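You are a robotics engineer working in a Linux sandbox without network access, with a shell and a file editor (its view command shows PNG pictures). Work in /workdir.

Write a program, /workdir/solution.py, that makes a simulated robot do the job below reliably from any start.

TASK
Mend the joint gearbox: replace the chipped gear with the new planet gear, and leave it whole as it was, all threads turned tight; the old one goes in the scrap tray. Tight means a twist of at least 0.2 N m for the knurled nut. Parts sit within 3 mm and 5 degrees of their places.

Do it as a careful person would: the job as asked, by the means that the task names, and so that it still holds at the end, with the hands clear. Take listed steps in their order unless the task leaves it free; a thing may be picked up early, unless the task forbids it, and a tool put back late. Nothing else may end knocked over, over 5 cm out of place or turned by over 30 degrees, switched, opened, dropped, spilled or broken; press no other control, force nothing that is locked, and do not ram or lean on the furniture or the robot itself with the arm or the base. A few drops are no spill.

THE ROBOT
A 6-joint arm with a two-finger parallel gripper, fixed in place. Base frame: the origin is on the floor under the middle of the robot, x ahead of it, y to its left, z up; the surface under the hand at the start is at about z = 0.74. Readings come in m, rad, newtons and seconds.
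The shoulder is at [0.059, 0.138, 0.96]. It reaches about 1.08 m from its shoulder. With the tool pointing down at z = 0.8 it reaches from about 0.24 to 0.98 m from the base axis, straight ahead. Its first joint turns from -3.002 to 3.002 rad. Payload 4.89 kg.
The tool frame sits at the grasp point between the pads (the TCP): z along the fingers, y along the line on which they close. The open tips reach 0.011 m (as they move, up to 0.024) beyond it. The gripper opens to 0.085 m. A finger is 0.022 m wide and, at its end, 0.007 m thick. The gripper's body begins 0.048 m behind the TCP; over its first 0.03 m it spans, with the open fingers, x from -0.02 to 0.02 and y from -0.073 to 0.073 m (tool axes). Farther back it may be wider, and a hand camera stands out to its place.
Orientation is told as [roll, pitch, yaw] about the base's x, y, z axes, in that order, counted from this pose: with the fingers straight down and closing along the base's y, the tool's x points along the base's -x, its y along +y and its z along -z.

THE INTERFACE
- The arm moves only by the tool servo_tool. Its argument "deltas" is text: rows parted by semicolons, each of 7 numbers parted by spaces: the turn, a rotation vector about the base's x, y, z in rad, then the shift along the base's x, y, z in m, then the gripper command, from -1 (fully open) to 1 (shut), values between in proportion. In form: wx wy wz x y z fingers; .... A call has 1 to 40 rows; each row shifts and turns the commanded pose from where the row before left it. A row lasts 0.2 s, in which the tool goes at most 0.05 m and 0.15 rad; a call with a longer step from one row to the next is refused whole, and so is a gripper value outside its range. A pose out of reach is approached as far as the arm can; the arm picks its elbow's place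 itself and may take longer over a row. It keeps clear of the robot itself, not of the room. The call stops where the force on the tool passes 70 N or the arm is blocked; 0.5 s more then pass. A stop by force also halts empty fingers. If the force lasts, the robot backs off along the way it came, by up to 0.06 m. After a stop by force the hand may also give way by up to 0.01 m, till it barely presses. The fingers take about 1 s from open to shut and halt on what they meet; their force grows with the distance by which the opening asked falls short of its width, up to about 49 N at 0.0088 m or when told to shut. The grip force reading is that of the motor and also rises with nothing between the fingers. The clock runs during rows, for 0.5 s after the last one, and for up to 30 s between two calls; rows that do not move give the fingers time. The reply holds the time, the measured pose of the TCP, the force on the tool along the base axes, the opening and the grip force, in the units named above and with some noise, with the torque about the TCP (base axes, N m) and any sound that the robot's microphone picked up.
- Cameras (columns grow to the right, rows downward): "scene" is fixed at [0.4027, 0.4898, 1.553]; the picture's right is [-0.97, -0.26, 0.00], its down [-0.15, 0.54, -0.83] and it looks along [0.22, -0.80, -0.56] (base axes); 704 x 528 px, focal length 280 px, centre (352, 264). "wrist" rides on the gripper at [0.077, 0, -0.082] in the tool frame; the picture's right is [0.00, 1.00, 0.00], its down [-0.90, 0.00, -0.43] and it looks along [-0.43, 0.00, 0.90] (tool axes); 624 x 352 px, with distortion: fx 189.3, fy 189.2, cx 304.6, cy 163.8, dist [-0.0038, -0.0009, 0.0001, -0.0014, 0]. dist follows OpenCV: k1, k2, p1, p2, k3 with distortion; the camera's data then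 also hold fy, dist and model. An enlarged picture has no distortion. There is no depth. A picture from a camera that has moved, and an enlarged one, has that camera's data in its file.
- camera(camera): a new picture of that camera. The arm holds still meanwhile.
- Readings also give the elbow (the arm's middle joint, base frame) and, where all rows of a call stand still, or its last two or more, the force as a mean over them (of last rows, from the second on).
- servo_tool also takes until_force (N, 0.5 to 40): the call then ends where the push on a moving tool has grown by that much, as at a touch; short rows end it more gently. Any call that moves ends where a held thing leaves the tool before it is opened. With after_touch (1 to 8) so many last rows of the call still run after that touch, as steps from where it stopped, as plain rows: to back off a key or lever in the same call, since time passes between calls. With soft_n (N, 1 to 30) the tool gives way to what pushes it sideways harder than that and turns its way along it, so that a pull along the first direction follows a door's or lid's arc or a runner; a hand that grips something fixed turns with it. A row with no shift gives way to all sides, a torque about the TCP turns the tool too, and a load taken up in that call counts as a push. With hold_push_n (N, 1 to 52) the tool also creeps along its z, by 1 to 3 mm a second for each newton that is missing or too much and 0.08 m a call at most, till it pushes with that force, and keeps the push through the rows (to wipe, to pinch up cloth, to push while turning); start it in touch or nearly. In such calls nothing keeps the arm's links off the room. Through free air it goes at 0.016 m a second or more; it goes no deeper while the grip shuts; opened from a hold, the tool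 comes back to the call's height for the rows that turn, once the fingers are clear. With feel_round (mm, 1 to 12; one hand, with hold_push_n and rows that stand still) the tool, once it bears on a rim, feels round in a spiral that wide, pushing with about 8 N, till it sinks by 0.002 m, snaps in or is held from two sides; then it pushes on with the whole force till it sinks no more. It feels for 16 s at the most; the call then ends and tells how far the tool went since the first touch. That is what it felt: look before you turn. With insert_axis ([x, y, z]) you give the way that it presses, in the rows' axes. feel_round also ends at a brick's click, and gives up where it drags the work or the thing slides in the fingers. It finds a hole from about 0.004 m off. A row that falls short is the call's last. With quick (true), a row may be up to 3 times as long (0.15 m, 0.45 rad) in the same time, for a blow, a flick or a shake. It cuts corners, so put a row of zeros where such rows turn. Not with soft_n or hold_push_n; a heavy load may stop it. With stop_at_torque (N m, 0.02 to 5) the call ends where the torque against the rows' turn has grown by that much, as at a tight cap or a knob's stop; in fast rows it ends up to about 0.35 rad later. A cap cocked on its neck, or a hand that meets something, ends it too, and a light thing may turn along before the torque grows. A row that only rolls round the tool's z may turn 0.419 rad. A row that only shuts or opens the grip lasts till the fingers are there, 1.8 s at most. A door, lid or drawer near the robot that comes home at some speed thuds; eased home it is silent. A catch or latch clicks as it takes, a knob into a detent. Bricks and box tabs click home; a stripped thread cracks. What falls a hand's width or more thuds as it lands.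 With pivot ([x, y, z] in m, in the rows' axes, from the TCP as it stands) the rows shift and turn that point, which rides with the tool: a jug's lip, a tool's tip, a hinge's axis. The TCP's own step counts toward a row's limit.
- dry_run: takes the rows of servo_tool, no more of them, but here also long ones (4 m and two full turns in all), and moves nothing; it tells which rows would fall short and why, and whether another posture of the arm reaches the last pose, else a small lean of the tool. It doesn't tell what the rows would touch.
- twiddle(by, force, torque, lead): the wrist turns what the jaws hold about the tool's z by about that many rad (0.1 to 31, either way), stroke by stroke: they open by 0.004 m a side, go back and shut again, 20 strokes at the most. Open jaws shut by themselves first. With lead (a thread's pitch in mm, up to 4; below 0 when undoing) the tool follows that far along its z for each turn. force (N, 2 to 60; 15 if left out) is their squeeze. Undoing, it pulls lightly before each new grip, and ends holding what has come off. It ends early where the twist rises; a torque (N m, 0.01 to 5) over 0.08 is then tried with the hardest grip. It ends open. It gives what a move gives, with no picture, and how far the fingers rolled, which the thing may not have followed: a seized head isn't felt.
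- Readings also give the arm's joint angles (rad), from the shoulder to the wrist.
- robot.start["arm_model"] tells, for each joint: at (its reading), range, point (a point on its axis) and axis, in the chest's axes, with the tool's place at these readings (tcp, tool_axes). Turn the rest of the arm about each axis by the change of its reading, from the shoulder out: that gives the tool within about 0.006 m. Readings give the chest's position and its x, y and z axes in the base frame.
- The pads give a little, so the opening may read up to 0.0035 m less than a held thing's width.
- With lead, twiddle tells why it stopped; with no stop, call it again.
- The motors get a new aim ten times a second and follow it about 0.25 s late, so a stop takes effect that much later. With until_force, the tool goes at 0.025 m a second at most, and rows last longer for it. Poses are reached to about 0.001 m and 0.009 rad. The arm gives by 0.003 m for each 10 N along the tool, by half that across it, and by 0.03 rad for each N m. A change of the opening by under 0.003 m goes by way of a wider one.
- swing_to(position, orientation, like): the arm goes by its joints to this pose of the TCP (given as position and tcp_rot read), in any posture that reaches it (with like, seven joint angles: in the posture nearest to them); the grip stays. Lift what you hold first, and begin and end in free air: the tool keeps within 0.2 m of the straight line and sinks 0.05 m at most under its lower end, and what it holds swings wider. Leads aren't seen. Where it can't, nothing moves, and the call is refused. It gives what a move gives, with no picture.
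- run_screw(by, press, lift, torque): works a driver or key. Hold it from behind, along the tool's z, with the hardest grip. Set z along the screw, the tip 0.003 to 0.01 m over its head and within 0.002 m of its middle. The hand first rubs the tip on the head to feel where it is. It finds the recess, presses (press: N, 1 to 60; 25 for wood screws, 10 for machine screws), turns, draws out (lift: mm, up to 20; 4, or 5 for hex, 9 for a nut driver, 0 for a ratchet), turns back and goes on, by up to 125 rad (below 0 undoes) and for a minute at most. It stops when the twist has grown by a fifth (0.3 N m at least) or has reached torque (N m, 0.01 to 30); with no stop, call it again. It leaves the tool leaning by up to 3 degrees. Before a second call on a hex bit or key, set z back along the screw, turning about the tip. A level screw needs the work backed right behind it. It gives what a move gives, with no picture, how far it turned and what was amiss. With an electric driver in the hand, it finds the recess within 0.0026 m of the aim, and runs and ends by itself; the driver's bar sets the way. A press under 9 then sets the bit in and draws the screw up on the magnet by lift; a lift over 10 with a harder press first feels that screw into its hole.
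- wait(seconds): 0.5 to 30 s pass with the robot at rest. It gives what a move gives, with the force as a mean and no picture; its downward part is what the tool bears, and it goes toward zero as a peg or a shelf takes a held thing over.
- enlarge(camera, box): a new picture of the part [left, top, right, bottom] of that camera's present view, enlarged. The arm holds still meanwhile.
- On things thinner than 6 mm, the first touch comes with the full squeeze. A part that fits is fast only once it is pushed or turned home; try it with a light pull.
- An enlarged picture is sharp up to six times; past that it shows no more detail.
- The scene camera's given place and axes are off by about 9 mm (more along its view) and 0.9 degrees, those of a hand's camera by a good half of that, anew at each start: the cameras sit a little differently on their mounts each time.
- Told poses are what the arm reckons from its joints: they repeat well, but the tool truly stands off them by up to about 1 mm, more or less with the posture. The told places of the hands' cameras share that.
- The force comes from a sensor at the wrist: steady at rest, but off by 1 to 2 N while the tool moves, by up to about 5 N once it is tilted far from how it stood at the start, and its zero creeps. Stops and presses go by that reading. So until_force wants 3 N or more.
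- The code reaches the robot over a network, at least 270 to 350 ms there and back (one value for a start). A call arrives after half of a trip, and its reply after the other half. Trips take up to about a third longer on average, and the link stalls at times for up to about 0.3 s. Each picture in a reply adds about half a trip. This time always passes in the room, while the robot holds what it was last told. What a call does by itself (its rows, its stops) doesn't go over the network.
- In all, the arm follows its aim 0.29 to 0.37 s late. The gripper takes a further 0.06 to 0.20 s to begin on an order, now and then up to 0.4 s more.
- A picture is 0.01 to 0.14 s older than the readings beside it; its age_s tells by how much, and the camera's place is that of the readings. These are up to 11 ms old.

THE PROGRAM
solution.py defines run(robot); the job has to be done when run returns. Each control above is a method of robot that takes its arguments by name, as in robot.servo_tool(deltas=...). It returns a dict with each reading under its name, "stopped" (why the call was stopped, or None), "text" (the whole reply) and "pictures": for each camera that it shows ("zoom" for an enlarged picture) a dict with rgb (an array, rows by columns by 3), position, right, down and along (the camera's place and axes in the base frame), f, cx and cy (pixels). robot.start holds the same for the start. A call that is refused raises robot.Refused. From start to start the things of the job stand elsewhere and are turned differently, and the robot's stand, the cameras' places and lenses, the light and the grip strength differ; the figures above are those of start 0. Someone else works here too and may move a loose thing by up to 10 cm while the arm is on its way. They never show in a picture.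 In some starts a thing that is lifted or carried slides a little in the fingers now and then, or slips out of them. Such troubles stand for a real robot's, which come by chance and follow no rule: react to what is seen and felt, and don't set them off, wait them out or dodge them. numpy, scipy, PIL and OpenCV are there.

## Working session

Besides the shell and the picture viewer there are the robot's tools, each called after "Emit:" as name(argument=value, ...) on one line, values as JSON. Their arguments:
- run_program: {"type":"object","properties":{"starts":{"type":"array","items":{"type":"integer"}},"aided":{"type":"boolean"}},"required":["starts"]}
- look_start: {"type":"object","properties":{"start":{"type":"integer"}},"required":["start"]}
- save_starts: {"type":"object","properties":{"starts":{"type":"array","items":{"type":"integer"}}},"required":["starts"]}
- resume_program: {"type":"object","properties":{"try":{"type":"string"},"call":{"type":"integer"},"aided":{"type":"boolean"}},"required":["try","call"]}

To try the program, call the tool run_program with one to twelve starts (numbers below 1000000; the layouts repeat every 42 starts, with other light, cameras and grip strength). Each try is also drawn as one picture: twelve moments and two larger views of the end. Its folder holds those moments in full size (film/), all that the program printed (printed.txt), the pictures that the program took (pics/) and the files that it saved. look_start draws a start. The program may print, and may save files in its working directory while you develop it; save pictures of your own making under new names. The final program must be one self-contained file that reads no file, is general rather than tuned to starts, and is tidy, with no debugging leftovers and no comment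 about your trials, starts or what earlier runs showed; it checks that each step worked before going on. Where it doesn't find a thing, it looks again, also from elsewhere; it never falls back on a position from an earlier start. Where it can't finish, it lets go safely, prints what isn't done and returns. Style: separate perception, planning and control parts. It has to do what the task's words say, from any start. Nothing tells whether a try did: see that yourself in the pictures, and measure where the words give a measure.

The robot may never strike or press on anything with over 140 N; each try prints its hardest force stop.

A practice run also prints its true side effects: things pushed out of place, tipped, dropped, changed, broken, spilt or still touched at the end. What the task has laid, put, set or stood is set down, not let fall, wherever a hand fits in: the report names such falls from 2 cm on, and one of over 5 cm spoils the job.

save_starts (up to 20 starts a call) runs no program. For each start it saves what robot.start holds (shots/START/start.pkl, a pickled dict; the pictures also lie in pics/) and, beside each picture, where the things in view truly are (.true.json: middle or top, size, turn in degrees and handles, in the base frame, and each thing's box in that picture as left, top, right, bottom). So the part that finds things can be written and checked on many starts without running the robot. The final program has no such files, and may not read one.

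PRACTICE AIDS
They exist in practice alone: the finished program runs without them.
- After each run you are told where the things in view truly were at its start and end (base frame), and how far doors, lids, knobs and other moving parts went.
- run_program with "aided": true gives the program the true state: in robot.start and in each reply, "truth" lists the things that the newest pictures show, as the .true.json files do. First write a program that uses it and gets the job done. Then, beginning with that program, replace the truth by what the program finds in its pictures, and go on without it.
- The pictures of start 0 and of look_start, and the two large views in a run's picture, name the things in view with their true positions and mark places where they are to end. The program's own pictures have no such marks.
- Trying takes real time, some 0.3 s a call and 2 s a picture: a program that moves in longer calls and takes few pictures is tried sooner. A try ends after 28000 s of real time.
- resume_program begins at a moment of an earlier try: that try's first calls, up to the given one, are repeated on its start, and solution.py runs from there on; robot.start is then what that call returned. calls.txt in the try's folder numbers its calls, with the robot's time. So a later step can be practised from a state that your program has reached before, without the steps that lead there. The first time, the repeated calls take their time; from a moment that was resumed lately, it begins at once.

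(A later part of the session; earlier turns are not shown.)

Emit:
run_program(starts=[2,11,10], aided=true)

```text
start 2: the program ran to its end; ended at 701 s after 314 calls; force stops 0; side effects: none; picture: runs/012_start2/film.png
truly, at the start (base frame, m): sun gear middle [0.79, 0.077, 0.809], turned -90.0 degrees; planet gear middle [0.808, 0.109, 0.809], turned -75.0 degrees; ring gear middle [0.79, 0.077, 0.831], turned -90.0 degrees; bearing cover middle [0.807, 0.077, 0.843], turned -90.0 degrees; knurled nut middle [0.869, 0.077, 0.848], turned -90.0 degrees; knurled nut middle [0.75, 0.146, 0.848], turned -90.0 degrees; knurled nut middle [0.75, 0.009, 0.848], turned -90.0 degrees; chipped gear middle [0.754, 0.076, 0.809], turned -75.0 degrees; scrap top [0.741, -0.159, 0.744], turned 175.0 degrees
truly, at the end (base frame, m): sun gear middle [0.79, 0.077, 0.809], turned -90.0 degrees; planet gear middle [0.754, 0.077, 0.809], turned -15.0 degrees; planet gear middle [0.808, 0.046, 0.809], turned -75.0 degrees; planet gear middle [0.808, 0.109, 0.809], turned -75.0 degrees; ring gear middle [0.79, 0.078, 0.831], turned -90.0 degrees; bearing cover middle [0.807, 0.078, 0.843], turned -90.0 degrees; knurled nut middle [0.63, -0.005, 0.748], turned 48.0 degrees; knurled nut middle [0.703, 0.227, 0.748], turned -137.0 degrees; knurled nut middle [0.653, -0.027, 0.748], turned -117.0 degrees; chipped gear middle [0.742, -0.16, 0.755], turned -69.0 degrees; scrap top [0.741, -0.159, 0.744], turned 175.0 degrees; scrap tray middle [0.741, -0.159, 0.755], turned 175.0 degrees
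z -0.06 o0.0/32 stopped in row 1: the held thing left the tool; the commanded pose is now the measured one
The knurled nut: it slipped out of the fingers.
#296 t657 rise<free_hand<persist [541.   62.8 827.2] [ -0.1  54.4 120.2] F [1.  0.5 0.9] Tz -0.08 o0.0/32 
#297 t659 open_to<locate<install [541.1  62.8 827.6] [ -0.1  54.4 120.2] F [0.8 0.7 0.9] Tz -0.07 o84.8/0 
#298 t664 travel<overviews<locate [ 679.1   76.7 1089.2] [-0.2 -0.1 -0.1] F [-0.1 -0.4 -0.6] Tz 0.0 o84.8/0 
   L53 places knurled nut [[568.0, 35.0, 739.0], [736.0, 22.0, 817.0], [732.0, 133.0, 817.0], [755.0, 55.0, 817.0], [753.0, 98.0, 817.0], [805.0, 114.0, 817.0]]
#300 t668 travel<inspect<locate [567.6  34.7 822.2] [  0.1   0.2 -29.2] F [ 0.3 -0.6  0.3] Tz 0.01 o84.8/0 
#301 t669 travel<inspect<locate [567.1  34.7 799.5] [ -0.1   0.  -29.6] F [-0.2 -0.7  0.5] Tz 0.01 o84.8/0 
#303 t672 travel<inspect<locate [567.2  34.7 799.6] [ 0.2 -0.1 50.6] F [-0.1 -0.3  0.6] Tz 0.0 o84.8/0 
   L54 fit_fallen knurled nut [567.1  34.1 755.7] y101.6 t[-0.2 -0. ] TILT180 S1.00 d [-0.9 -0.7 16.7] TRUE [568.  34.] z0.74 y24.0 t180 cpu2
#305 t676 open_to<reach_round<pick_up [567.2  34.7 799.6] [ 0.2 -0.1 50.9] F [ 0.  -0.1  0.3] Tz 0.0 o37.2/0 
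#306 t680 travel<reach_round<pick_up [545.2  33.8 790. ] [ -0.1 -25.9   0.4] F [0.3 0.2 0.4] Tz -0.02 o37.2/0 
#307 t682 feel<reach_round<pick_up [555.8  33.9 767.1] [ -0.1 -25.8   0.4] F [-0.1  0.5  0.9] Tz -0.04 o37.2/0 
#308 t684 take_hold<take_hold<pick_up [556.3  33.5 767.1] [ -0.1 -25.8   0.1] F [-0.1  0.9  1.1] Tz -0.05 o25.6/45 
#309 t686 pick_up<install<persist [556.2  33.8 778.9] [ -0.1 -25.8   0.1] F [0.2 0.3 0.2] Tz -0.03 o25.6/45 
#310 t687 rise<travel<set_down [556.3  33.6 796.6] [ -0.1 -25.8   0.1] F [-0.4  0.6 -0.2] Tz -0.05 o25.6/45 
#311 t693 travel<set_down<park [554.8 -33.7 796.8] [-15.8  45.2 105.2] F [0.8 1.  0.8] Tz -0.07 o0.0/33 stopped in row 25: the held thing left the tool; the commanded pose is now the measured one
The knurled nut: it slipped out of the fingers.
Stopped: too much went wrong with the knurled nut. Not done: put back nut 1 and turn it tight; put back nut 2 and turn it tight; put back nut 3 and turn it tight.
#312 t694 rise<free_hand<withdraw [554.3 -34.4 826.6] [-16.2  44.8 104.8] F [0.6 0.2 0.9] Tz -0.04 o0.0/33 
#313 t695 rise<travel<withdraw [554.3 -34.4 834.9] [-16.2  44.9 104.8] F [0.5 0.2 0.9] Tz -0.02 o0.0/32 
#314 t700 travel<withdraw<<module> [ 680.1   76.7 1090. ] [-0.1 -0.4 -0.1] F [-0.5 -0.6 -0.2] Tz -0.01 o0.0/33

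start 11: the program ran to its end; ended at 929 s after 400 calls; force stops 0; side effects: none; picture: runs/012_start11/film.png
truly, at the start (base frame, m): sun gear middle [0.74, 0.227, 0.809], turned -90.0 degrees; planet gear middle [0.673, 0.138, 0.751], turned -73.0 degrees; planet gear middle [0.758, 0.196, 0.809], turned -75.0 degrees; planet gear middle [0.758, 0.259, 0.809], turned -75.0 degrees; ring gear middle [0.74, 0.228, 0.831], turned -90.0 degrees; bearing cover middle [0.757, 0.227, 0.843], turned -90.0 degrees; knurled nut middle [0.819, 0.227, 0.848], turned -90.0 degrees; knurled nut middle [0.7, 0.296, 0.848], turned -90.0 degrees; knurled nut middle [0.7, 0.159, 0.848], turned -90.0 degrees; chipped gear middle [0.704, 0.226, 0.809], turned -75.0 degrees; scrap top [0.685, 0.012, 0.744], turned -6.0 degrees; scrap tray middle [0.685, 0.012, 0.755], turned -6.0 degrees
truly, at the end (base frame, m): sun gear middle [0.74, 0.228, 0.809], turned -90.0 degrees; planet gear middle [0.704, 0.228, 0.809], turned -74.0 degrees; planet gear middle [0.758, 0.196, 0.809], turned -75.0 degrees; planet gear middle [0.758, 0.259, 0.809], turned -75.0 degrees; ring gear middle [0.74, 0.228, 0.831], turned -90.0 degrees; bearing cover middle [0.757, 0.227, 0.843], turned -90.0 degrees; knurled nut middle [0.819, 0.228, 0.848], turned 180.0 degrees; knurled nut middle [0.701, 0.296, 0.848], turned 174.0 degrees; knurled nut middle [0.701, 0.159, 0.848], turned -171.0 degrees; chipped gear middle [0.685, 0.012, 0.755], turned -75.0 degrees; scrap top [0.685, 0.012, 0.744], turned -6.0 degrees; scrap tray middle [0.685, 0.012, 0.755], turned -6.0 degrees
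0.3  0.  71.8] F [ 0.2  0.3 -1.4] Tz 0.01 o34.4/0 
#379 t896 tighten<screw_down<persist [700.7 159.2 868.1] [ 0.3  0.  71.7] F [ 0.9 -0.3 -1. ] Tz 0.05 o25.2/48 
#380 t897 tighten<screw_down<persist [700.7 159.2 868. ] [ 0.2  0.  66.9] F [ 1.6 -0.4 -1.4] Tz 0.05 o25.2/47 
#381 t899 tighten<screw_down<persist [700.7 159.1 868. ] [ 0.2 -0.1 61.8] F [ 1.8 -1.2 -1.3] Tz 0.07 o25.2/48 
#382 t901 tighten<screw_down<persist [700.7 159.1 868. ] [ 0.1 -0.1 56.3] F [-0.8  1.1 -0.2] Tz 0.12 o25.2/48 
#383 t902 tighten<screw_down<persist [700.7 159.2 868. ] [ 0.1  0.  51.4] F [ 1.5 -1.6 -1.4] Tz 0.14 o25.2/47 
#384 t904 tighten<screw_down<persist [700.7 159.2 868. ] [ 0.1  0.  46.6] F [ 0.9 -1.3 -1.5] Tz 0.15 o25.2/48 
#385 t906 tighten<screw_down<persist [700.7 159.1 868. ] [ 0.   0.  41.2] F [ 1.2 -0.7 -1.1] Tz 0.24 o25.2/48 
#386 t907 tighten<screw_down<persist [700.7 159.1 868. ] [ 0.1  0.  36.4] F [ 0.9 -0.8 -1. ] Tz 0.37 o25.2/47 
#387 t909 tighten<screw_down<persist [700.7 159.1 867.9] [ 0.  -0.1 31.4] F [ 1.4 -1.4 -1.2] Tz 0.29 o25.5/48 
#388 t911 tighten<screw_down<persist [700.7 159.1 867.8] [ 0.   0.  26.1] F [ 0.3 -0.4 -1.3] Tz 0.43 o25.5/48 
#389 t912 tighten<screw_down<persist [700.7 159.1 867.8] [ 0.   0.  21.2] F [ 0.4  0.  -1.2] Tz 0.45 o25.5/48 
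#390 t914 tighten<screw_down<persist [700.8 159.1 867.7] [ 0.1  0.  15.9] F [ 2.1 -1.7 -1.2] Tz 0.37 o25.5/47 
#391 t916 tighten<screw_down<persist [700.5 159.  867.7] [ 0.1  0.2 10.5] F [-0.2 -1.3 -1.1] Tz 0.35 o26.0/48 
#392 t918 tighten<screw_down<persist [700.7 159.  867.6] [0.2 0.2 5.2] F [ 0.2 -0.5 -1.1] Tz 0.3 o26.0/48 
#393 t919 tighten<screw_down<persist [700.7 159.  867.6] [0.2 0.1 0.1] F [ 0.1 -0.3 -1. ] Tz 0.2 o25.5/48 
#394 t921 tighten<screw_down<persist [700.8 159.  867.6] [ 0.1  0.1 -5.1] F [ 1.  -0.8 -1.3] Tz 0.35 o25.2/48 
#395 t922 open_to<examine<screw_down [700.7 159.  867.6] [ 0.1  0.1 -5.4] F [ 0.4  0.  -1.4] Tz 0.0 o37.2/0 
#396 t924 rise<travel<examine [700.  159.1 891.7] [ 0.2  0.1 -5.4] F [ 0.6  0.  -1.5] Tz 0.0 o37.2/0 
#397 t925 travel<examine<screw_down [700.4 159.2 903.1] [0.2 0.  2.1] F [ 0.2  0.  -1.7] Tz -0.02 o37.2/0 
   L53 fit_standing knurled nut [700.3 159.6 840.6] y-0.8 t[0. 0.] S0.90 d [ 0.  -0.1 -0.2] TRUE [701. 159.] z0.84 y-171.0 t0 
The gearbox is mended.
#399 t927 rise<free_hand<withdraw [699.5 159.9 932.4] [0.2 0.  2.1] F [ 0.6 -0.5 -1.8] Tz 0.0 o37.2/0 
#400 t929 travel<withdraw<<module> [ 629.8  228.  1091.3] [-0.1  0.   1.1] F [ 0.  -0.3 -1.5] Tz 0.0 o37.2/0

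start 10: the program ran to its end; ended at 862 s after 381 calls; force stops 0; side effects: none; picture: runs/012_start10/film.png
truly, at the start (base frame, m): sun gear middle [0.79, 0.227, 0.809], turned -90.0 degrees; planet gear middle [0.683, 0.17, 0.751], turned -34.0 degrees; planet gear middle [0.808, 0.259, 0.809], turned -75.0 degrees; ring gear middle [0.79, 0.227, 0.831], turned -90.0 degrees; bearing cover middle [0.807, 0.227, 0.843], turned -90.0 degrees; knurled nut middle [0.869, 0.227, 0.848], turned -90.0 degrees; knurled nut middle [0.75, 0.296, 0.848], turned -90.0 degrees; knurled nut middle [0.75, 0.159, 0.848], turned -90.0 degrees; chipped gear middle [0.754, 0.226, 0.809], turned -75.0 degrees; scrap top [0.785, -0.078, 0.744], turned -90.0 degrees
truly, at the end (base frame, m): sun gear middle [0.79, 0.227, 0.809], turned -90.0 degrees; planet gear middle [0.754, 0.228, 0.809], turned -45.0 degrees; planet gear middle [0.808, 0.196, 0.809], turned -75.0 degrees; planet gear middle [0.808, 0.259, 0.809], turned -75.0 degrees; ring gear middle [0.79, 0.228, 0.831], turned -90.0 degrees; bearing cover middle [0.808, 0.228, 0.843], turned -90.0 degrees; knurled nut middle [0.869, 0.227, 0.848], turned 179.0 degrees; knurled nut middle [0.751, 0.296, 0.848], turned 176.0 degrees; knurled nut middle [0.75, 0.159, 0.848], turned -177.0 degrees; chipped gear middle [0.786, -0.078, 0.755], turned -74.0 degrees; scrap top [0.785, -0.078, 0.744], turned -90.0 degrees
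0.3] Tz 0.0 o25.3/49 
#360 t828 tighten<screw_down<persist [750.7 159.  867. ] [-0.3 -0.3 64.7] F [-1.5  2.5  0. ] Tz 0.04 o25.3/50 
#361 t830 tighten<screw_down<persist [750.7 159.  867. ] [-0.2 -0.4 59.6] F [-0.6  3.2  0.1] Tz 0.05 o25.3/50 
#362 t832 tighten<screw_down<persist [750.7 158.9 867. ] [-0.2 -0.4 54.7] F [ 0.2 -0.7 -0.2] Tz 0.1 o25.3/50 
#363 t833 tighten<screw_down<persist [750.8 158.9 867. ] [-0.2 -0.4 49.5] F [-0.7 -0.6 -0.3] Tz 0.19 o25.3/50 
#364 t835 tighten<screw_down<persist [750.8 158.9 866.9] [-0.1 -0.4 44.5] F [-1.8 -0.1  1.1] Tz 0.21 o25.3/49 
#365 t836 tighten<screw_down<persist [750.9 158.9 866.9] [-0.1 -0.3 39.4] F [ 0.4 -0.8  0. ] Tz 0.26 o25.3/50 
#366 t838 tighten<screw_down<persist [750.9 158.9 866.8] [-0.1 -0.4 34.2] F [-0.5 -0.9  0. ] Tz 0.35 o25.3/50 
#367 t839 tighten<screw_down<persist [750.9 158.8 866.7] [ 0.  -0.4 29.5] F [ 0.8 -0.8 -0.1] Tz 0.4 o25.3/50 
#368 t841 tighten<screw_down<persist [751.  158.8 866.6] [ 0.  -0.4 24.2] F [-1.  -0.7  0.5] Tz 0.47 o25.3/50 
#369 t842 tighten<screw_down<persist [751.1 158.8 866.5] [ 0.  -0.4 19.1] F [ 0.3 -0.3 -0.4] Tz 0.54 o25.3/50 
#370 t844 tighten<screw_down<persist [751.1 158.8 866.4] [-0.1 -0.4 14.2] F [-0.2 -1.2 -0.1] Tz 0.51 o25.6/50 
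#371 t846 tighten<screw_down<persist [751.3 158.7 866.2] [ 0.  -0.5  8.3] F [ 4.1  1.2 -4.2] Tz 0.26 o25.6/50 
#372 t848 tighten<screw_down<persist [751.  158.7 866.1] [-0.2 -0.6  3.4] F [-0.7 -1.7 -2.7] Tz 0.35 o25.9/50 
#373 t850 tighten<screw_down<persist [751.4 158.6 866.1] [-0.1 -0.5 -2.2] F [-0.2 -0.9 -3.6] Tz 0.23 o25.6/50 
#374 t851 tighten<screw_down<persist [750.9 158.6 866.1] [-0.1 -0.5 -7.4] F [-0.1  0.  -3.7] Tz 0.15 o25.6/50 
#375 t853 tighten<screw_down<persist [751.2 158.5 866.2] [  0.   -0.4 -12.1] F [ 2.7  0.5 -3.7] Tz 0.35 o25.0/50 
#376 t856 open_to<examine<screw_down [751.1 158.2 865.2] [  0.   -0.5 -12.9] F [-0.6 -0.1  0.3] Tz -0.01 o38.1/0 
#377 t857 rise<travel<examine [750.7 158.3 892.3] [ -0.1  -0.4 -12.9] F [-0.3  0.  -0.7] Tz -0.03 o38.1/0 
#378 t858 travel<examine<screw_down [750.9 158.5 902.2] [-0.1 -0.3  0.6] F [-0.1  0.  -0.9] Tz -0.03 o38.1/0 
   L52 fit_standing knurled nut [750.4 158.9 840.6] y12.8 t[0. 0.] S0.90 d [-0.3 -0.2  0.3] TRUE [750. 159.] z0.84 y-177.0 t0 
The gearbox is mended.
#380 t860 rise<free_hand<withdraw [750.8 158.4 932.4] [-0.1 -0.3  0.5] F [-0.6  0.  -0.7] Tz -0.02 o38.1/0 
#381 t862 travel<withdraw<<module> [ 679.9  226.9 1089.9] [-0.2 -0.4  0.5] F [-0.4 -0.7 -0.5] Tz -0.02 o38.1/0
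```

```bash
cd /workdir; grep -v -E "wind_back|stroke<|tighten|^#[0-9]+ t[0-9]+ (rise<)?travel" runs/012_start2/printed.txt | sed -n '/fit_standing bearing cover/,$p' | tail -n 130 | cut -c1-220
```

```text
#118 t314 open_to<let_go<set_down [650.3 -27.  765.6] [-0.2 -0.2 -0.2] F [-0.3  0.2  0.9] Tz 0.01 o37.2/0 
#119 t315 open_to<overviews<take_off [650.3 -27.  765.6] [-0.2 -0.2 -0.2] F [-0.1 -0.1  0.8] Tz 0.02 o85.2/0 
   L21 places planet gear [[914.0, 38.0, 739.0]]
   L21 places scrap tray [[744.0, -162.0, 739.0]]
#123 t322 open_to<examine<locate [ 679.1   77.1 1089. ] [-0.1  0.   0.3] F [ 0.1 -0.4  0.1] Tz 0.0 o60.4/0 
   L22 fit_standing bearing cover [789.8  77.1 831.7] y-0.0 t[0. 0.] S0.79 d [-0.1  0.2  0.6] TRUE [807.  78.] z0.832 y-90.0 t0 
#127 t329 feel<reach_round<pick_up [789.6  77.1 863.8] [-0.1  0.   0.3] F [-0.5  0.   0.4] Tz 0.01 o60.4/0 
#128 t331 take_hold<take_hold<pick_up [789.5  77.1 863.7] [-0.1  0.   0. ] F [-0.3 -0.4  0.7] Tz 0.01 o48.0/44 
#129 t334 pick_up<persist<take_off [790.5  77.1 894.1] [-0.1  0.   0. ] F [-0.1 -0.2 -1.7] Tz -0.02 o48.0/44 
#133 t342 feel<set_down<park [710.4 389.2 771.5] [-0.1 -0.1  0. ] F [-0.9 -0.1  2.1] Tz 0.08 o48.0/44 stopped in row 9: the force on the tool changed by as much as was asked; the commanded pose now lies on the ro
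#134 t344 open_to<let_go<set_down [710.3 389.2 771.6] [-0.1  0.  -0.1] F [-0.6 -0.4  1. ] Tz 0.0 o60.4/0 
#135 t346 open_to<overviews<take_off [710.2 389.1 771.5] [-0.1  0.  -0.1] F [-0.8 -0.3  0.8] Tz 0.01 o85.2/0 
   L23 places planet gear [[914.0, 38.0, 739.0]]
   L23 places scrap tray [[742.0, -163.0, 739.0]]
#139 t353 open_to<examine<locate [ 680.4   77.3 1089.1] [ 0.2 -0.1  0. ] F [-0.7 -0.2  0.8] Tz 0.01 o40.0/0 
   L24 fit_standing ring gear [788.8  76.9 798.6] y-0.0 t[0. 0.] S0.94 d [-1.1 -0.1  1.5] TRUE [790.  77.] z0.798 y-90.0 t0 
#143 t361 feel<reach_round<pick_up [789.4  76.7 862.4] [ 0.2 -0.1  0. ] F [-0.5 -0.1  0.8] Tz 0.02 o40.0/0 
#144 t362 take_hold<take_hold<pick_up [789.3  76.7 862.3] [ 0.2 -0.2  0. ] F [-0.3  0.   0.9] Tz 0.0 o28.0/45 
#145 t365 pick_up<persist<take_off [789.   76.7 893. ] [ 0.2 -0.1  0. ] F [-0.8  0.  -1.6] Tz -0.01 o28.0/45 
#149 t372 feel<set_down<park [594.4  96.7 804.4] [ 0.  -0.1  0.1] F [-0.1 -0.4  0.2] Tz 0.01 o28.0/44 stopped in row 8: the force on the tool changed by as much as was asked; the commanded pose now lies on the ro
#150 t374 open_to<let_go<set_down [594.5  96.7 804.4] [ 0.  -0.1  0. ] F [-0.3 -0.4  0.6] Tz 0.0 o40.0/0 
#151 t376 open_to<read_planets<scrap_old_gear [594.5  96.7 804.4] [ 0.  -0.1  0. ] F [-0.2 -0.3  0.7] Tz 0.01 o85.2/0 
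   L25 fit_standing planet gear [754.1  76.6 797.1] y-0.3 t[0. 0.] S0.23 d [ 0.2 -0.4 -0. ] TRUE [808.  46.] z0.798 y-75.0 t0 
   L25 fit_standing chipped gear [754.2  76.6 797. ] y15.0 t[0. 0.] S0.80 d [ 0.2 -0.4 -0.1] TRUE [754.  76.] z0.798 y-75.0 t0 
   L25 fit_standing planet gear [808.3  45.2 797. ] y15.0 t[0. 0.] S0.94 d [ 0.4 -0.5 -0.1] TRUE [808.  46.] z0.798 y-75.0 t0 
   L25 fit_standing chipped gear [808.1  45.3 797.1] y0.3 t[0. 0.] S0.32 d [ 0.2 -0.5 -0. ] TRUE [754.  76.] z0.798 y-75.0 t0 
   L25 fit_standing planet gear [808.3 107.9 797. ] y-15.1 t[0. 0.] S0.93 d [ 0.3 -0.2 -0.1] TRUE [808. 109.] z0.798 y-75.0 t0 
   L25 fit_standing chipped gear [808.2 107.8 797.1] y0.6 t[0. 0.] S0.31 d [ 0.2 -0.3 -0. ] TRUE [754.  76.] z0.798 y-75.0 t0 
#155 t382 open_to<examine<locate [819.6  77.1 899.2] [ 0.  -0.1  0. ] F [-0.9  0.1  0.6] Tz 0.0 o26.8/0 
   L26 fit_standing chipped gear [754.5  76.7 797. ] y14.9 t[0. 0.] S0.76 d [0.3 0.1 0. ] TRUE [754.  76.] z0.798 y-75.0 t0 
#159 t388 feel<reach_round<pick_up [754.8  76.7 832.9] [ 0.  -0.1  0.5] F [-0.6 -0.3  1. ] Tz 0.0 o26.8/0 
#160 t390 take_hold<take_hold<pick_up [754.8  76.8 832.9] [ 0.  -0.1  0.5] F [-0.7  0.3  1.2] Tz 0.01 o15.6/45 
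#161 t393 pick_up<put_in_tray<persist [754.7  76.8 862.7] [ 0.  -0.1  0.5] F [-0.7 -0.1  0. ] Tz 0.0 o15.6/45 
   L27 fit_standing scrap tray [ 741.5 -159.2  739. ] y-5.0 t[0. 0.] S0.93 d [ 1.5 -0.1 -0.2] TRUE [ 741. -159.] z0.74 y175.0 t0 
#166 t403 feel<set_down<put_in_tray [ 742.3 -159.5  778.9] [0.  0.  0.1] F [-0.3 -0.7  1.9] Tz 0.0 o14.8/44 stopped in row 16: the force on the tool changed by as much as was asked; the commanded pose now lies on the r
#167 t404 open_to<let_go<set_down [ 742.3 -159.4  778.9] [0.  0.  0.1] F [-0.4 -0.4  1.1] Tz 0.0 o26.8/0 
#168 t407 open_to<tray_holds<put_in_tray [ 742.3 -159.4  778.9] [0.  0.  0.1] F [-0.8 -0.5  1.1] Tz 0.0 o85.2/0 
   L28 fit_standing scrap tray [ 740.9 -159.   738.9] y-5.0 t[0. 0.] S1.00 d [-0.6  0.2 -0.1] TRUE [ 741. -159.] z0.74 y175.0 t0 
   L30 fit_standing planet gear [757.2  75.9 797.1] y-7.1 t[0. 0.] S0.05 d [ 3.2 -1.1  0. ] TRUE [808.  46.] z0.798 y-75.0 t0 
   L30 fit_standing chipped gear [757.3  74.7 797.1] y12.0 t[0. 0.] S0.02 d [ 3.3 -2.3  0. ] TRUE [ 742. -160.] z0.744 y-69.0 t0 
   L30 fit_standing planet gear [808.5  45.8 797. ] y-15.1 t[0. 0.] S0.94 d [ 0.6 -0.  -0.1] TRUE [808.  46.] z0.798 y-75.0 t0 
   L30 fit_standing chipped gear [808.4  45.8 797.1] y0.1 t[0. 0.] S0.32 d [ 0.5  0.1 -0. ] TRUE [ 742. -160.] z0.744 y-69.0 t0 
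   L30 fit_standing planet gear [808.6 108.5 797. ] y14.9 t[0. 0.] S0.93 d [ 0.6  0.3 -0.1] TRUE [808. 109.] z0.798 y-75.0 t0 
   L30 fit_standing chipped gear [808.4 108.3 797.1] y0.4 t[0. 0.] S0.35 d [ 0.4  0.2 -0. ] TRUE [ 742. -160.] z0.744 y-69.0 t0 
#175 t416 open_to<examine<locate [819.6  77.3 899.2] [-0.1  0.   0. ] F [-0.6 -0.2  0. ] Tz 0.0 o26.8/0 
   L31 fit_standing planet gear [916.3  38.4 738.6] y-7.1 t[0. 0.] S0.90 d [ 1.3 -0.5 -0.5] TRUE [915.  39.] z0.74 y23.0 t0 
#180 t426 feel<reach_round<pick_up [916.1  38.4 774.8] [ 0.1 -0.2 23.1] F [-0.7 -0.3  1.2] Tz 0.01 o26.8/0 
#181 t427 take_hold<take_hold<pick_up [916.1  38.4 775. ] [ 0.1 -0.3 23.6] F [-0.5  0.1  0.8] Tz 0.0 o16.0/44 
#182 t429 pick_up<install<persist [916.1  38.3 786.8] [-0.2  0.2 23.6] F [-0.4 -0.2  0.1] Tz 0.0 o16.0/45 
   L32 fit_held planet gear [754.5  76.2 833.1] y-54.5 t[ 0.2 -0.2] S0.91 d [ 0.1 -0.2  0.8] TRUE [754.  77.] z0.834 y-24.0 t0 
#186 t436 put_in_seat<install<persist [754.1  76.3 868.5] [ 0.2 -0.6 -5.1] F [-0.4 -0.5  0.3] Tz 0.0 o15.6/45 
#187 t440 feel<press_home<put_in_seat [754.6  77.1 832.8] [ 0.1 -0.5 -5.1] F [-1.9  0.3  7.3] Tz 0.01 o15.6/45 
#188 t442 open_to<let_go<put_in_seat [754.6  77.  832.8] [ 0.1 -0.5 -5.1] F [-0.5 -0.4  0.9] Tz 0.01 o27.6/0 
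   L33 fit_standing planet gear [754.7  76.7 797. ] y14.4 t[0. 0.] S0.98 d [ 0.2 -0.   0.1] TRUE [754.  77.] z0.798 y-15.0 t0 
#192 t447 open_to<read_planets<fit_ring [754.3  77.  868.5] [-0.3 -0.2  0.4] F [-0.5 -0.3  0.3] Tz -0.01 o85.2/0 
   L34 fit_standing planet gear [754.5  76.9 797. ] y14.4 t[0. 0.] S0.99 d [ 0.5 -0.1 -0.1] TRUE [754.  77.] z0.798 y-15.0 t0 
   L34 fit_standing chipped gear [754.4  77.  797.1] y-0.9 t[0. 0.] S0.30 d [ 0.5 -0.  -0. ] TRUE [ 742. -160.] z0.744 y-69.0 t0 
   L34 fit_standing planet gear [808.3  45.8 797. ] y15.0 t[0. 0.] S0.95 d [ 0.4 -0.  -0.1] TRUE [808.  46.] z0.798 y-75.0 t0 
   L34 fit_standing chipped gear [808.2  45.9 797.1] y0.2 t[0. 0.] S0.31 d [ 0.3  0.1 -0. ] TRUE [ 742. -160.] z0.744 y-69.0 t0 
   L34 fit_standing planet gear [808.4 108.4 797. ] y-15.1 t[0. 0.] S0.94 d [ 0.4  0.3 -0.1] TRUE [808. 109.] z0.798 y-75.0 t0 
   L34 fit_standing chipped gear [808.2 108.3 797.1] y-0.0 t[0. 0.] S0.33 d [ 0.2  0.2 -0. ] TRUE [ 742. -160.] z0.744 y-69.0 t0 
#195 t451 open_to<examine<locate [820.   77.3 899.6] [-0.1  0.1 -0.1] F [-0.8 -0.4  0.5] Tz 0.0 o40.4/0 
   L35 fit_standing ring gear [594.3  96.6 740.2] y0.0 t[0. 0.] S0.93 d [ 0.4 -0.1  1.1] TRUE [596.  97.] z0.74 y-90.0 t0 
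#201 t461 feel<reach_round<pick_up [594.3  96.4 803.6] [-0.1  0.1  0.4] F [-0.2 -0.4  0.8] Tz 0.01 o40.4/0 
#202 t463 take_hold<take_hold<pick_up [594.4  96.5 803.7] [-0.1  0.1  0. ] F [-0.4 -0.2  0.8] Tz 0.01 o28.0/45 
#203 t465 pick_up<install<persist [594.1  96.4 815.6] [-0.1  0.1 -0.1] F [ 0.1 -0.8 -1.7] Tz 0.0 o28.0/45 
   L36 fit_held ring gear [788.1  76.8 865.4] y0.1 t[-0.  -0.1] S0.86 d [-0.1 -0.3 -0.2] TRUE [789.  77.] z0.866 y-90.0 t0 
#207 t470 put_in_seat<install<persist [789.8  77.3 929.8] [-0.1 -0.1 -0.1] F [-0.3 -0.2 -0.9] Tz 0.0 o28.0/45 
#208 t476 feel<press_home<put_in_seat [789.2  76.9 861.2] [-0.1 -0.1 -0.1] F [-2.5  0.6  5.5] Tz 0.01 o28.0/45 
#209 t478 open_to<let_go<put_in_seat [789.2  77.  861.2] [-0.1 -0.1  0. ] F [-0.1 -0.3  0.6] Tz 0.01 o40.0/0 
   L37 fit_standing ring gear [789.1  77.1 798.8] y-0.0 t[0. 0.] S0.94 d [0.2 0.2 0.2] TRUE [790.  78.] z0.798 y-90.0 t0 
#213 t483 open_to<examine<locate [789.   77.1 899.9] [-0.1 -0.1  0. ] F [-0.4  0.   0.2] Tz 0.0 o60.0/0 
   L38 fit_standing bearing cover [710.7 389.1 738.6] y-0.1 t[0. 0.] S0.87 d [-0.1 -0.  -0.5] TRUE [727. 390.] z0.74 y-90.0 t0 
#218 t492 feel<reach_round<pick_up [710.8 388.8 770.6] [ 0.2 -0.2  0. ] F [-0.3 -0.2  0.5] Tz 0.0 o60.0/0 
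#219 t495 take_hold<take_hold<pick_up [710.7 388.9 770.6] [ 0.2 -0.1  0. ] F [-0.4  0.2  0.5] Tz 0.04 o48.0/43 
#220 t497 pick_up<install<persist [710.5 388.8 782. ] [ 0.2 -0.1  0. ] F [-0.4 -0.3 -1.6] Tz -0.01 o48.0/44 
   L39 fit_held bearing cover [789.4  76.8 876.7] y-0.2 t[ 0.1 -0.1] S0.77 d [-0.2 -0.2  0.4] TRUE [806.  77.] z0.878 y-90.0 t0 
#224 t503 put_in_seat<install<persist [789.6  76.9 908.7] [ 0.2 -0.1  0. ] F [-0.2  0.3 -1.5] Tz 0.0 o48.0/43 
#225 t507 feel<press_home<put_in_seat [790.4  77.  862.6] [ 0.2 -0.2 -0.1] F [ 0.5 -0.5  2.7] Tz -0.05 o48.0/44 
#226 t510 open_to<let_go<put_in_seat [790.3  77.1 862.6] [ 0.2 -0.1  0. ] F [-0.5  0.   0.2] Tz 0.02 o60.4/0 
   L40 fit_standing bearing cover [789.8  77.2 832. ] y-0.1 t[0. 0.] S0.78 d [-0.1  0.1  0.3] TRUE [807.  78.] z0.832 y-90.0 t0 
#230 t514 open_to<examine<locate [790.2  76.9 898.9] [-0.2  0.1  0. ] F [-0.5 -0.2  0. ] Tz 0.0 o37.2/0 
   L41 fit_standing knurled nut [823.  260.8 739.1] y-153.4 t[0. 0.] S0.98 d [ 0.7 -0.3 -0. ] TRUE [823. 262.] z0.74 y-124.0 t0 
#235 t523 feel<reach_round<pick_up [822.9 260.3 766.2] [-0.1 -0.1 -0.1] F [-0.3  0.   0.9] Tz 0.01 o37.2/0 
#236 t524 take_hold<take_hold<pick_up [822.9 260.3 766.2] [-0.1 -0.1 -0.1] F [-0.1  0.   1. ] Tz 0.01 o26.0/45 
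#237 t526 pick_up<install<persist [823.2 260.6 778. ] [-0.1 -0.1 -0.1] F [-0.4  0.1  0.2] Tz 0.0 o26.0/45 
The knurled nut: it slipped out of the fingers.
#239 t529 feel<release<free_hand [823.1 260.5 890.1] [-0.1 -0.1 -0.1] F [-0.1  0.2  0.2] Tz -0.02 o0.0/33 stopped in row 1: the held thing left the tool; the commanded pose is now the measured one
The knurled nut: it slipped out of the fingers.
#240 t530 rise<free_hand<persist [823.1 260.5 920.3] [-0.1 -0.1 -0.1] F [-0.2 -0.5  0.6] Tz 0.0 o0.0/33 
#241 t532 open_to<locate<install [823.2 260.5 920.4] [-0.1 -0.1 -0.1] F [-0.4 -0.2  0.2] Tz 0.0 o85.2/0 
   L42 places knurled nut [[803.0, 115.0, 817.0], [692.0, 179.0, 739.0], [733.0, 132.0, 817.0], [754.0, 97.0, 817.0], [755.0, 57.0, 817.0], [806.0, 41.0, 817.0]]
   L43 fit_fallen knurled nut [820.9  99.  833.5] y-157.4 t[49.2 23.3] TILT72 S0.38 d [ 17.9 -16.   36.4] TRUE [693. 180.] z0.74 y-30.0 t180 cpu4
   L45 fit_fallen knurled nut [692.7 179.3 755.4] y32.4 t[-0.1 -0. ] TILT180 S0.96 d [ 0.4  0.4 16.3] TRUE [693. 180.] z0.74 y-30.0 t180 cpu2
#253 t559 open_to<reach_round<pick_up [692.1 179.3 800.2] [-0.1  0.1 -6.2] F [-0.5  0.2  0.7] Tz 0.01 o37.6/0 
#255 t564 feel<reach_round<pick_up [682.2 176.7 767.1] [ -0.1 -25.8  11.7] F [-0.4  0.7  0.8] Tz -0.06 o37.6/0 
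#256 t566 take_hold<take_hold<pick_up [682.2 176.7 767. ] [ -0.1 -25.8  11.7] F [-0.3  1.   0.7] Tz -0.07 o25.2/45 
#257 t568 pick_up<install<persist [682.1 176.8 778.6] [ -0.1 -25.8  11.7] F [-0.1  0.7  0.1] Tz -0.06 o25.2/45 
#261 t578 feel<set_down<park [600.7 176.7 767. ] [ -0.2  54.5 120. ] F [1.5 0.1 3. ] Tz -0.04 o25.2/44 stopped in row 9: the force on the tool changed by as much as was asked; the commanded pose now lies on the ro
#262 t580 open_to<let_go<set_down [600.6 176.7 767. ] [ -0.2  54.4 120. ] F [1.1 0.2 1.5] Tz -0.06 o37.2/0 
#263 t582 open_to<locate<pick_up [600.6 176.7 767. ] [ -0.2  54.4 120. ] F [1.1 0.4 1.2] Tz -0.07 o85.2/0 
   L47 places knurled nut [[612.0, 163.0, 739.0], [732.0, 132.0, 817.0], [755.0, 97.0, 817.0], [755.0, 55.0, 817.0], [734.0, 23.0, 817.0], [804.0, 115.0, 817.0]]
   L48 fit_fallen knurled nut [605.7 171.1 752.4] y165.6 t[ 29.8 -49. ] TILT90 S0.98 d [-6.5  8.1 13.3] TRUE [610. 165.] z0.735 y31.0 t90 cpu2
#272 t602 open_to<reach_round<pick_up [612.  163.3 800.3] [ 0.2 -0.3 14.1] F [-0.2  0.  -0.1] Tz 0.01 o37.2/0 
#274 t608 feel<reach_round<pick_up [611.2 161.7 768.9] [ -0.1  -0.3 -58.7] F [-0.1  0.   0.3] Tz 0.0 o37.2/0 
#275 t610 take_hold<take_hold<pick_up [611.1 161.7 768.8] [ -0.1  -0.3 -58.7] F [-0.2  0.   0.2] Tz 0.0 o25.6/45 
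#276 t611 pick_up<install<persist [611.3 162.4 780.5] [ -0.1  -0.4 -58.7] F [-0.1 -0.4 -0.2] Tz -0.01 o25.6/45 
The knurled nut: it slipped out of the fingers.
#279 t620 rise<free_hand<persist [557.6 216.7 826.7] [  7.1 -21.8 101.8] F [-0.4 -0.3 -1.2] Tz -0.01 o0.0/33 
#280 t622 open_to<locate<install [557.7 216.8 826.9] [  7.2 -21.8 101.8] F [-0.4 -0.2 -1. ] Tz -0.01 o85.2/0 
   L50 places knurled nut [[563.0, 138.0, 739.0], [732.0, 133.0, 817.0], [755.0, 99.0, 817.0], [756.0, 56.0, 817.0], [734.0, 22.0, 817.0], [803.0, 115.0, 817.0]]
   L51 fit_fallen knurled nut [562.1 138.1 755.4] y165.8 t[-0.3 -0. ] TILT180 S0.96 d [-0.6 -0.1 16.3] TRUE [562. 139.] z0.74 y-83.0 t180 cpu2
#288 t638 open_to<reach_round<pick_up [562.9 138.3 800.3] [ 0.1  0.1 25. ] F [-0.3 -0.4  0.1] Tz 0.01 o37.2/0 
#290 t644 feel<reach_round<pick_up [551.1 138.2 766.8] [  0.  -25.8  -0.2] F [0.  0.7 1.1] Tz -0.05 o37.2/0 
#291 t645 take_hold<take_hold<pick_up [551.  138.2 766.8] [  0.  -25.8  -0.2] F [-0.2  0.7  1.2] Tz -0.05 o25.6/45 
#292 t647 pick_up<install<persist [551.1 138.2 778.3] [  0.  -25.8  -0.2] F [-0.1  0.3  0. ] Tz -0.03 o25.6/44 
The knurled nut: it slipped out of the fingers.
#295 t655 rise<free_hand<persist [540.7  62.8 798.7] [ -0.1  54.4 120.2] F [1.3 0.  1.4] Tz -0.06 o0.0/32 stopped in row 1: the held thing left the tool; the commanded pose is now the measured one
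The knurled nut: it slipped out of the fingers.
#296 t657 rise<free_hand<persist [541.   62.8 827.2] [ -0.1  54.4 120.2] F [1.  0.5 0.9] Tz -0.08 o0.0/32 
#297 t659 open_to<locate<install [541.1  62.8 827.6] [ -0.1  54.4 120.2] F [0.8 0.7 0.9] Tz -0.07 o84.8/0 
   L53 places knurled nut [[568.0, 35.0, 739.0], [736.0, 22.0, 817.0], [732.0, 133.0, 817.0], [755.0, 55.0, 817.0], [753.0, 98.0, 817.0], [805.0, 114.0, 817.0]]
   L54 fit_fallen knurled nut [567.1  34.1 755.7] y101.6 t[-0.2 -0. ] TILT180 S1.00 d [-0.9 -0.7 16.7] TRUE [568.  34.] z0.74 y24.0 t180 cpu2
#305 t676 open_to<reach_round<pick_up [567.2  34.7 799.6] [ 0.2 -0.1 50.9] F [ 0.  -0.1  0.3] Tz 0.0 o37.2/0 
#307 t682 feel<reach_round<pick_up [555.8  33.9 767.1] [ -0.1 -25.8   0.4] F [-0.1  0.5  0.9] Tz -0.04 o37.2/0 
#308 t684 take_hold<take_hold<pick_up [556.3  33.5 767.1] [ -0.1 -25.8   0.1] F [-0.1  0.9  1.1] Tz -0.05 o25.6/45 
#309 t686 pick_up<install<persist [556.2  33.8 778.9] [ -0.1 -25.8   0.1] F [0.2 0.3 0.2] Tz -0.03 o25.6/45 
The knurled nut: it slipped out of the fingers.
Stopped: too much went wrong with the knurled nut. Not done: put back nut 1 and turn it tight; put back nut 2 and turn it tight; put back nut 3 and turn it tight.
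#312 t694 rise<free_hand<withdraw [554.3 -34.4 826.6] [-16.2  44.8 104.8] F [0.6 0.2 0.9] Tz -0.04 o0.0/33 
```

View /workdir/runs/012_start2/film.png

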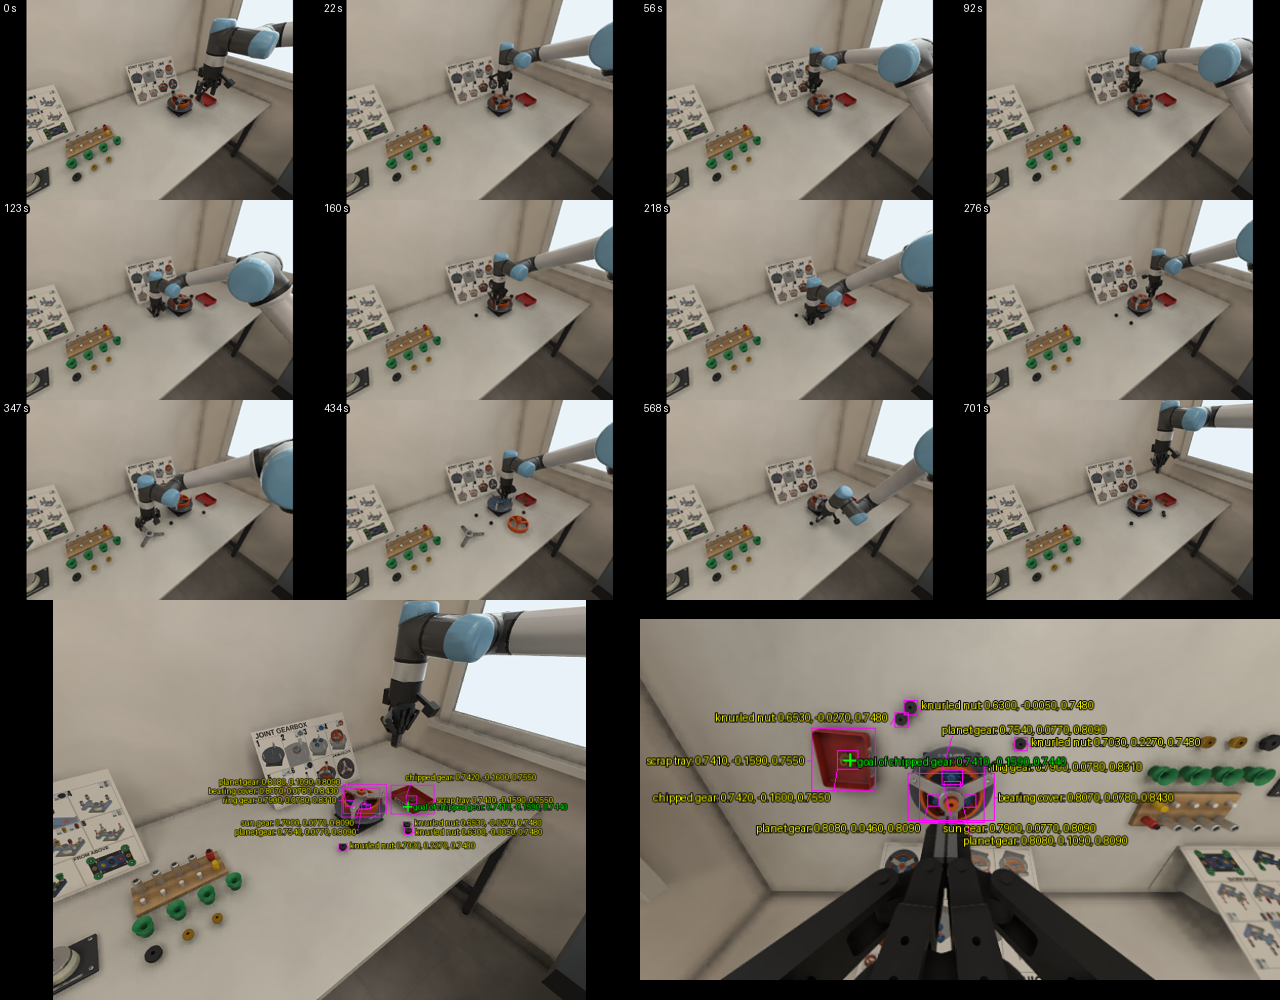

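```bash
cd /workdir && grep -E "^#(23[5-9]|25[5-9]|26[01]|27[4-9]|29[0-5]|30[7-9]|31[01]) " runs/012_start2/printed.txt | cut -c1-260; ls runs/012_start2 | head -20; grep -n -E "^ *(238|278|294|311)\b" runs/012_start2/calls.txt | cut -c1-900
```

```text
#235 t523 feel<reach_round<pick_up [822.9 260.3 766.2] [-0.1 -0.1 -0.1] F [-0.3  0.   0.9] Tz 0.01 o37.2/0 
#236 t524 take_hold<take_hold<pick_up [822.9 260.3 766.2] [-0.1 -0.1 -0.1] F [-0.1  0.   1. ] Tz 0.01 o26.0/45 
#237 t526 pick_up<install<persist [823.2 260.6 778. ] [-0.1 -0.1 -0.1] F [-0.4  0.1  0.2] Tz 0.0 o26.0/45 
#238 t528 rise<travel<put_in_seat [823.  260.5 890.1] [-0.1 -0.1 -0.1] F [-0.1 -0.2  0. ] Tz 0.0 o13.2/2 heard: thud
#239 t529 feel<release<free_hand [823.1 260.5 890.1] [-0.1 -0.1 -0.1] F [-0.1  0.2  0.2] Tz -0.02 o0.0/33 stopped in row 1: the held thing left the tool; the commanded pose is now the measured one
#255 t564 feel<reach_round<pick_up [682.2 176.7 767.1] [ -0.1 -25.8  11.7] F [-0.4  0.7  0.8] Tz -0.06 o37.6/0 
#256 t566 take_hold<take_hold<pick_up [682.2 176.7 767. ] [ -0.1 -25.8  11.7] F [-0.3  1.   0.7] Tz -0.07 o25.2/45 
#257 t568 pick_up<install<persist [682.1 176.8 778.6] [ -0.1 -25.8  11.7] F [-0.1  0.7  0.1] Tz -0.06 o25.2/45 
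#258 t569 rise<travel<set_down [682.5 176.5 796.4] [ -0.1 -25.8  11.7] F [-0.5  0.5 -0.1] Tz -0.07 o25.2/44 
#259 t575 travel<set_down<park [600.8 176.5 796.5] [ -0.2  54.4 120.1] F [1.3 0.4 1.8] Tz -0.1 o25.2/45 
#260 t576 travel<set_down<park [600.7 176.6 782.5] [ -0.2  54.4 120.1] F [0.9 0.9 1.6] Tz -0.07 o25.2/45 
#261 t578 feel<set_down<park [600.7 176.7 767. ] [ -0.2  54.5 120. ] F [1.5 0.1 3. ] Tz -0.04 o25.2/44 stopped in row 9: the force on the tool changed by as much as was asked; the commanded pose now lies on the ro
#274 t608 feel<reach_round<pick_up [611.2 161.7 768.9] [ -0.1  -0.3 -58.7] F [-0.1  0.   0.3] Tz 0.0 o37.2/0 
#275 t610 take_hold<take_hold<pick_up [611.1 161.7 768.8] [ -0.1  -0.3 -58.7] F [-0.2  0.   0.2] Tz 0.0 o25.6/45 
#276 t611 pick_up<install<persist [611.3 162.4 780.5] [ -0.1  -0.4 -58.7] F [-0.1 -0.4 -0.2] Tz -0.01 o25.6/45 
#277 t613 rise<travel<set_down [611.2 162.2 797. ] [ -0.1  -0.3 -58.7] F [-0.1 -0.3 -0.1] Tz -0.01 o25.6/45 
#278 t618 travel<set_down<park [557.7 216.8 797.1] [  7.  -22.  102.4] F [-0.9 -0.7 -1.1] Tz -0.08 o0.0/32 stopped in row 26: the held thing left the tool; the commanded pose is now the measured one
#279 t620 rise<free_hand<persist [557.6 216.7 826.7] [  7.1 -21.8 101.8] F [-0.4 -0.3 -1.2] Tz -0.01 o0.0/33 
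#290 t644 feel<reach_round<pick_up [551.1 138.2 766.8] [  0.  -25.8  -0.2] F [0.  0.7 1.1] Tz -0.05 o37.2/0 
#291 t645 take_hold<take_hold<pick_up [551.  138.2 766.8] [  0.  -25.8  -0.2] F [-0.2  0.7  1.2] Tz -0.05 o25.6/45 
#292 t647 pick_up<install<persist [551.1 138.2 778.3] [  0.  -25.8  -0.2] F [-0.1  0.3  0. ] Tz -0.03 o25.6/44 
#293 t648 rise<travel<set_down [551.1 138.2 796.6] [  0.  -25.8  -0.2] F [0.1 0.6 0.2] Tz -0.05 o25.6/45 
#294 t654 travel<set_down<park [540.4  63.  797.5] [ -0.1  54.4 120.2] F [1.1 0.6 1. ] Tz -0.09 o0.0/26 
#295 t655 rise<free_hand<persist [540.7  62.8 798.7] [ -0.1  54.4 120.2] F [1.3 0.  1.4] Tz -0.06 o0.0/32 stopped in row 1: the held thing left the tool; the commanded pose is now the measured one
#307 t682 feel<reach_round<pick_up [555.8  33.9 767.1] [ -0.1 -25.8   0.4] F [-0.1  0.5  0.9] Tz -0.04 o37.2/0 
#308 t684 take_hold<take_hold<pick_up [556.3  33.5 767.1] [ -0.1 -25.8   0.1] F [-0.1  0.9  1.1] Tz -0.05 o25.6/45 
#309 t686 pick_up<install<persist [556.2  33.8 778.9] [ -0.1 -25.8   0.1] F [0.2 0.3 0.2] Tz -0.03 o25.6/45 
#310 t687 rise<travel<set_down [556.3  33.6 796.6] [ -0.1 -25.8   0.1] F [-0.4  0.6 -0.2] Tz -0.05 o25.6/45 
#311 t693 travel<set_down<park [554.8 -33.7 796.8] [-15.8  45.2 105.2] F [0.8 1.  0.8] Tz -0.07 o0.0/33 stopped in row 25: the held thing left the tool; the commanded pose is now the measured one
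calls.txt
film
film.png
log001.pkl
log002.pkl
log003.pkl
log004.pkl
log005.pkl
log006.pkl
log007.pkl
log008.pkl
log009.pkl
log010.pkl
log011.pkl
log012.pkl
log013.pkl
log014.pkl
log015.pkl
log016.pkl
log017.pkl
238:238 527.9 s servo_tool
278:278 618.4 s servo_tool
294:294 654.4 s servo_tool
311:311 692.9 s servo_tool
```

```bash
cd /workdir && for d in runs/01[12]_start*; do echo $d; grep -E "^The |^Stopped" $d/printed.txt | cut -c1-120; done
```

```text
runs/011_start0
The gearbox is mended.
runs/011_start10
Stopped: the hand's camera could not be calibrated. Not done: find the gearbox, the new gear and the scrap tray; take of
runs/011_start11
Stopped: there is no room to grip the planet gear. Not done: put in the new planet gear; put back the ring gear; put bac
runs/011_start18
The gearbox is mended.
runs/011_start2
Stopped: the new gear or the scrap tray is nowhere to be seen. Not done: find the gearbox, the new gear and the scrap tr
runs/011_start3
The gearbox is mended.
runs/011_start4
The bearing cover: it slipped out of the fingers. Trying again.
The gearbox is mended.
runs/011_start5
The gearbox is mended.
runs/011_start6
The gearbox is mended.
runs/011_start7
The gearbox is mended.
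runs/011_start8
The gearbox is mended.
runs/011_start9
The gearbox is mended.
runs/012_start10
The gearbox is mended.
runs/012_start11
The gearbox is mended.
runs/012_start2
The knurled nut: it slipped out of the fingers.
The knurled nut: it slipped out of the fingers.
The knurled nut: it slipped out of the fingers.
The knurled nut: it slipped out of the fingers.
The knurled nut: it slipped out of the fingers.
The knurled nut: it slipped out of the fingers.
Stopped: too much went wrong with the knurled nut. Not done: put back nut 1 and turn it tight; put back nut 2 and turn i
```

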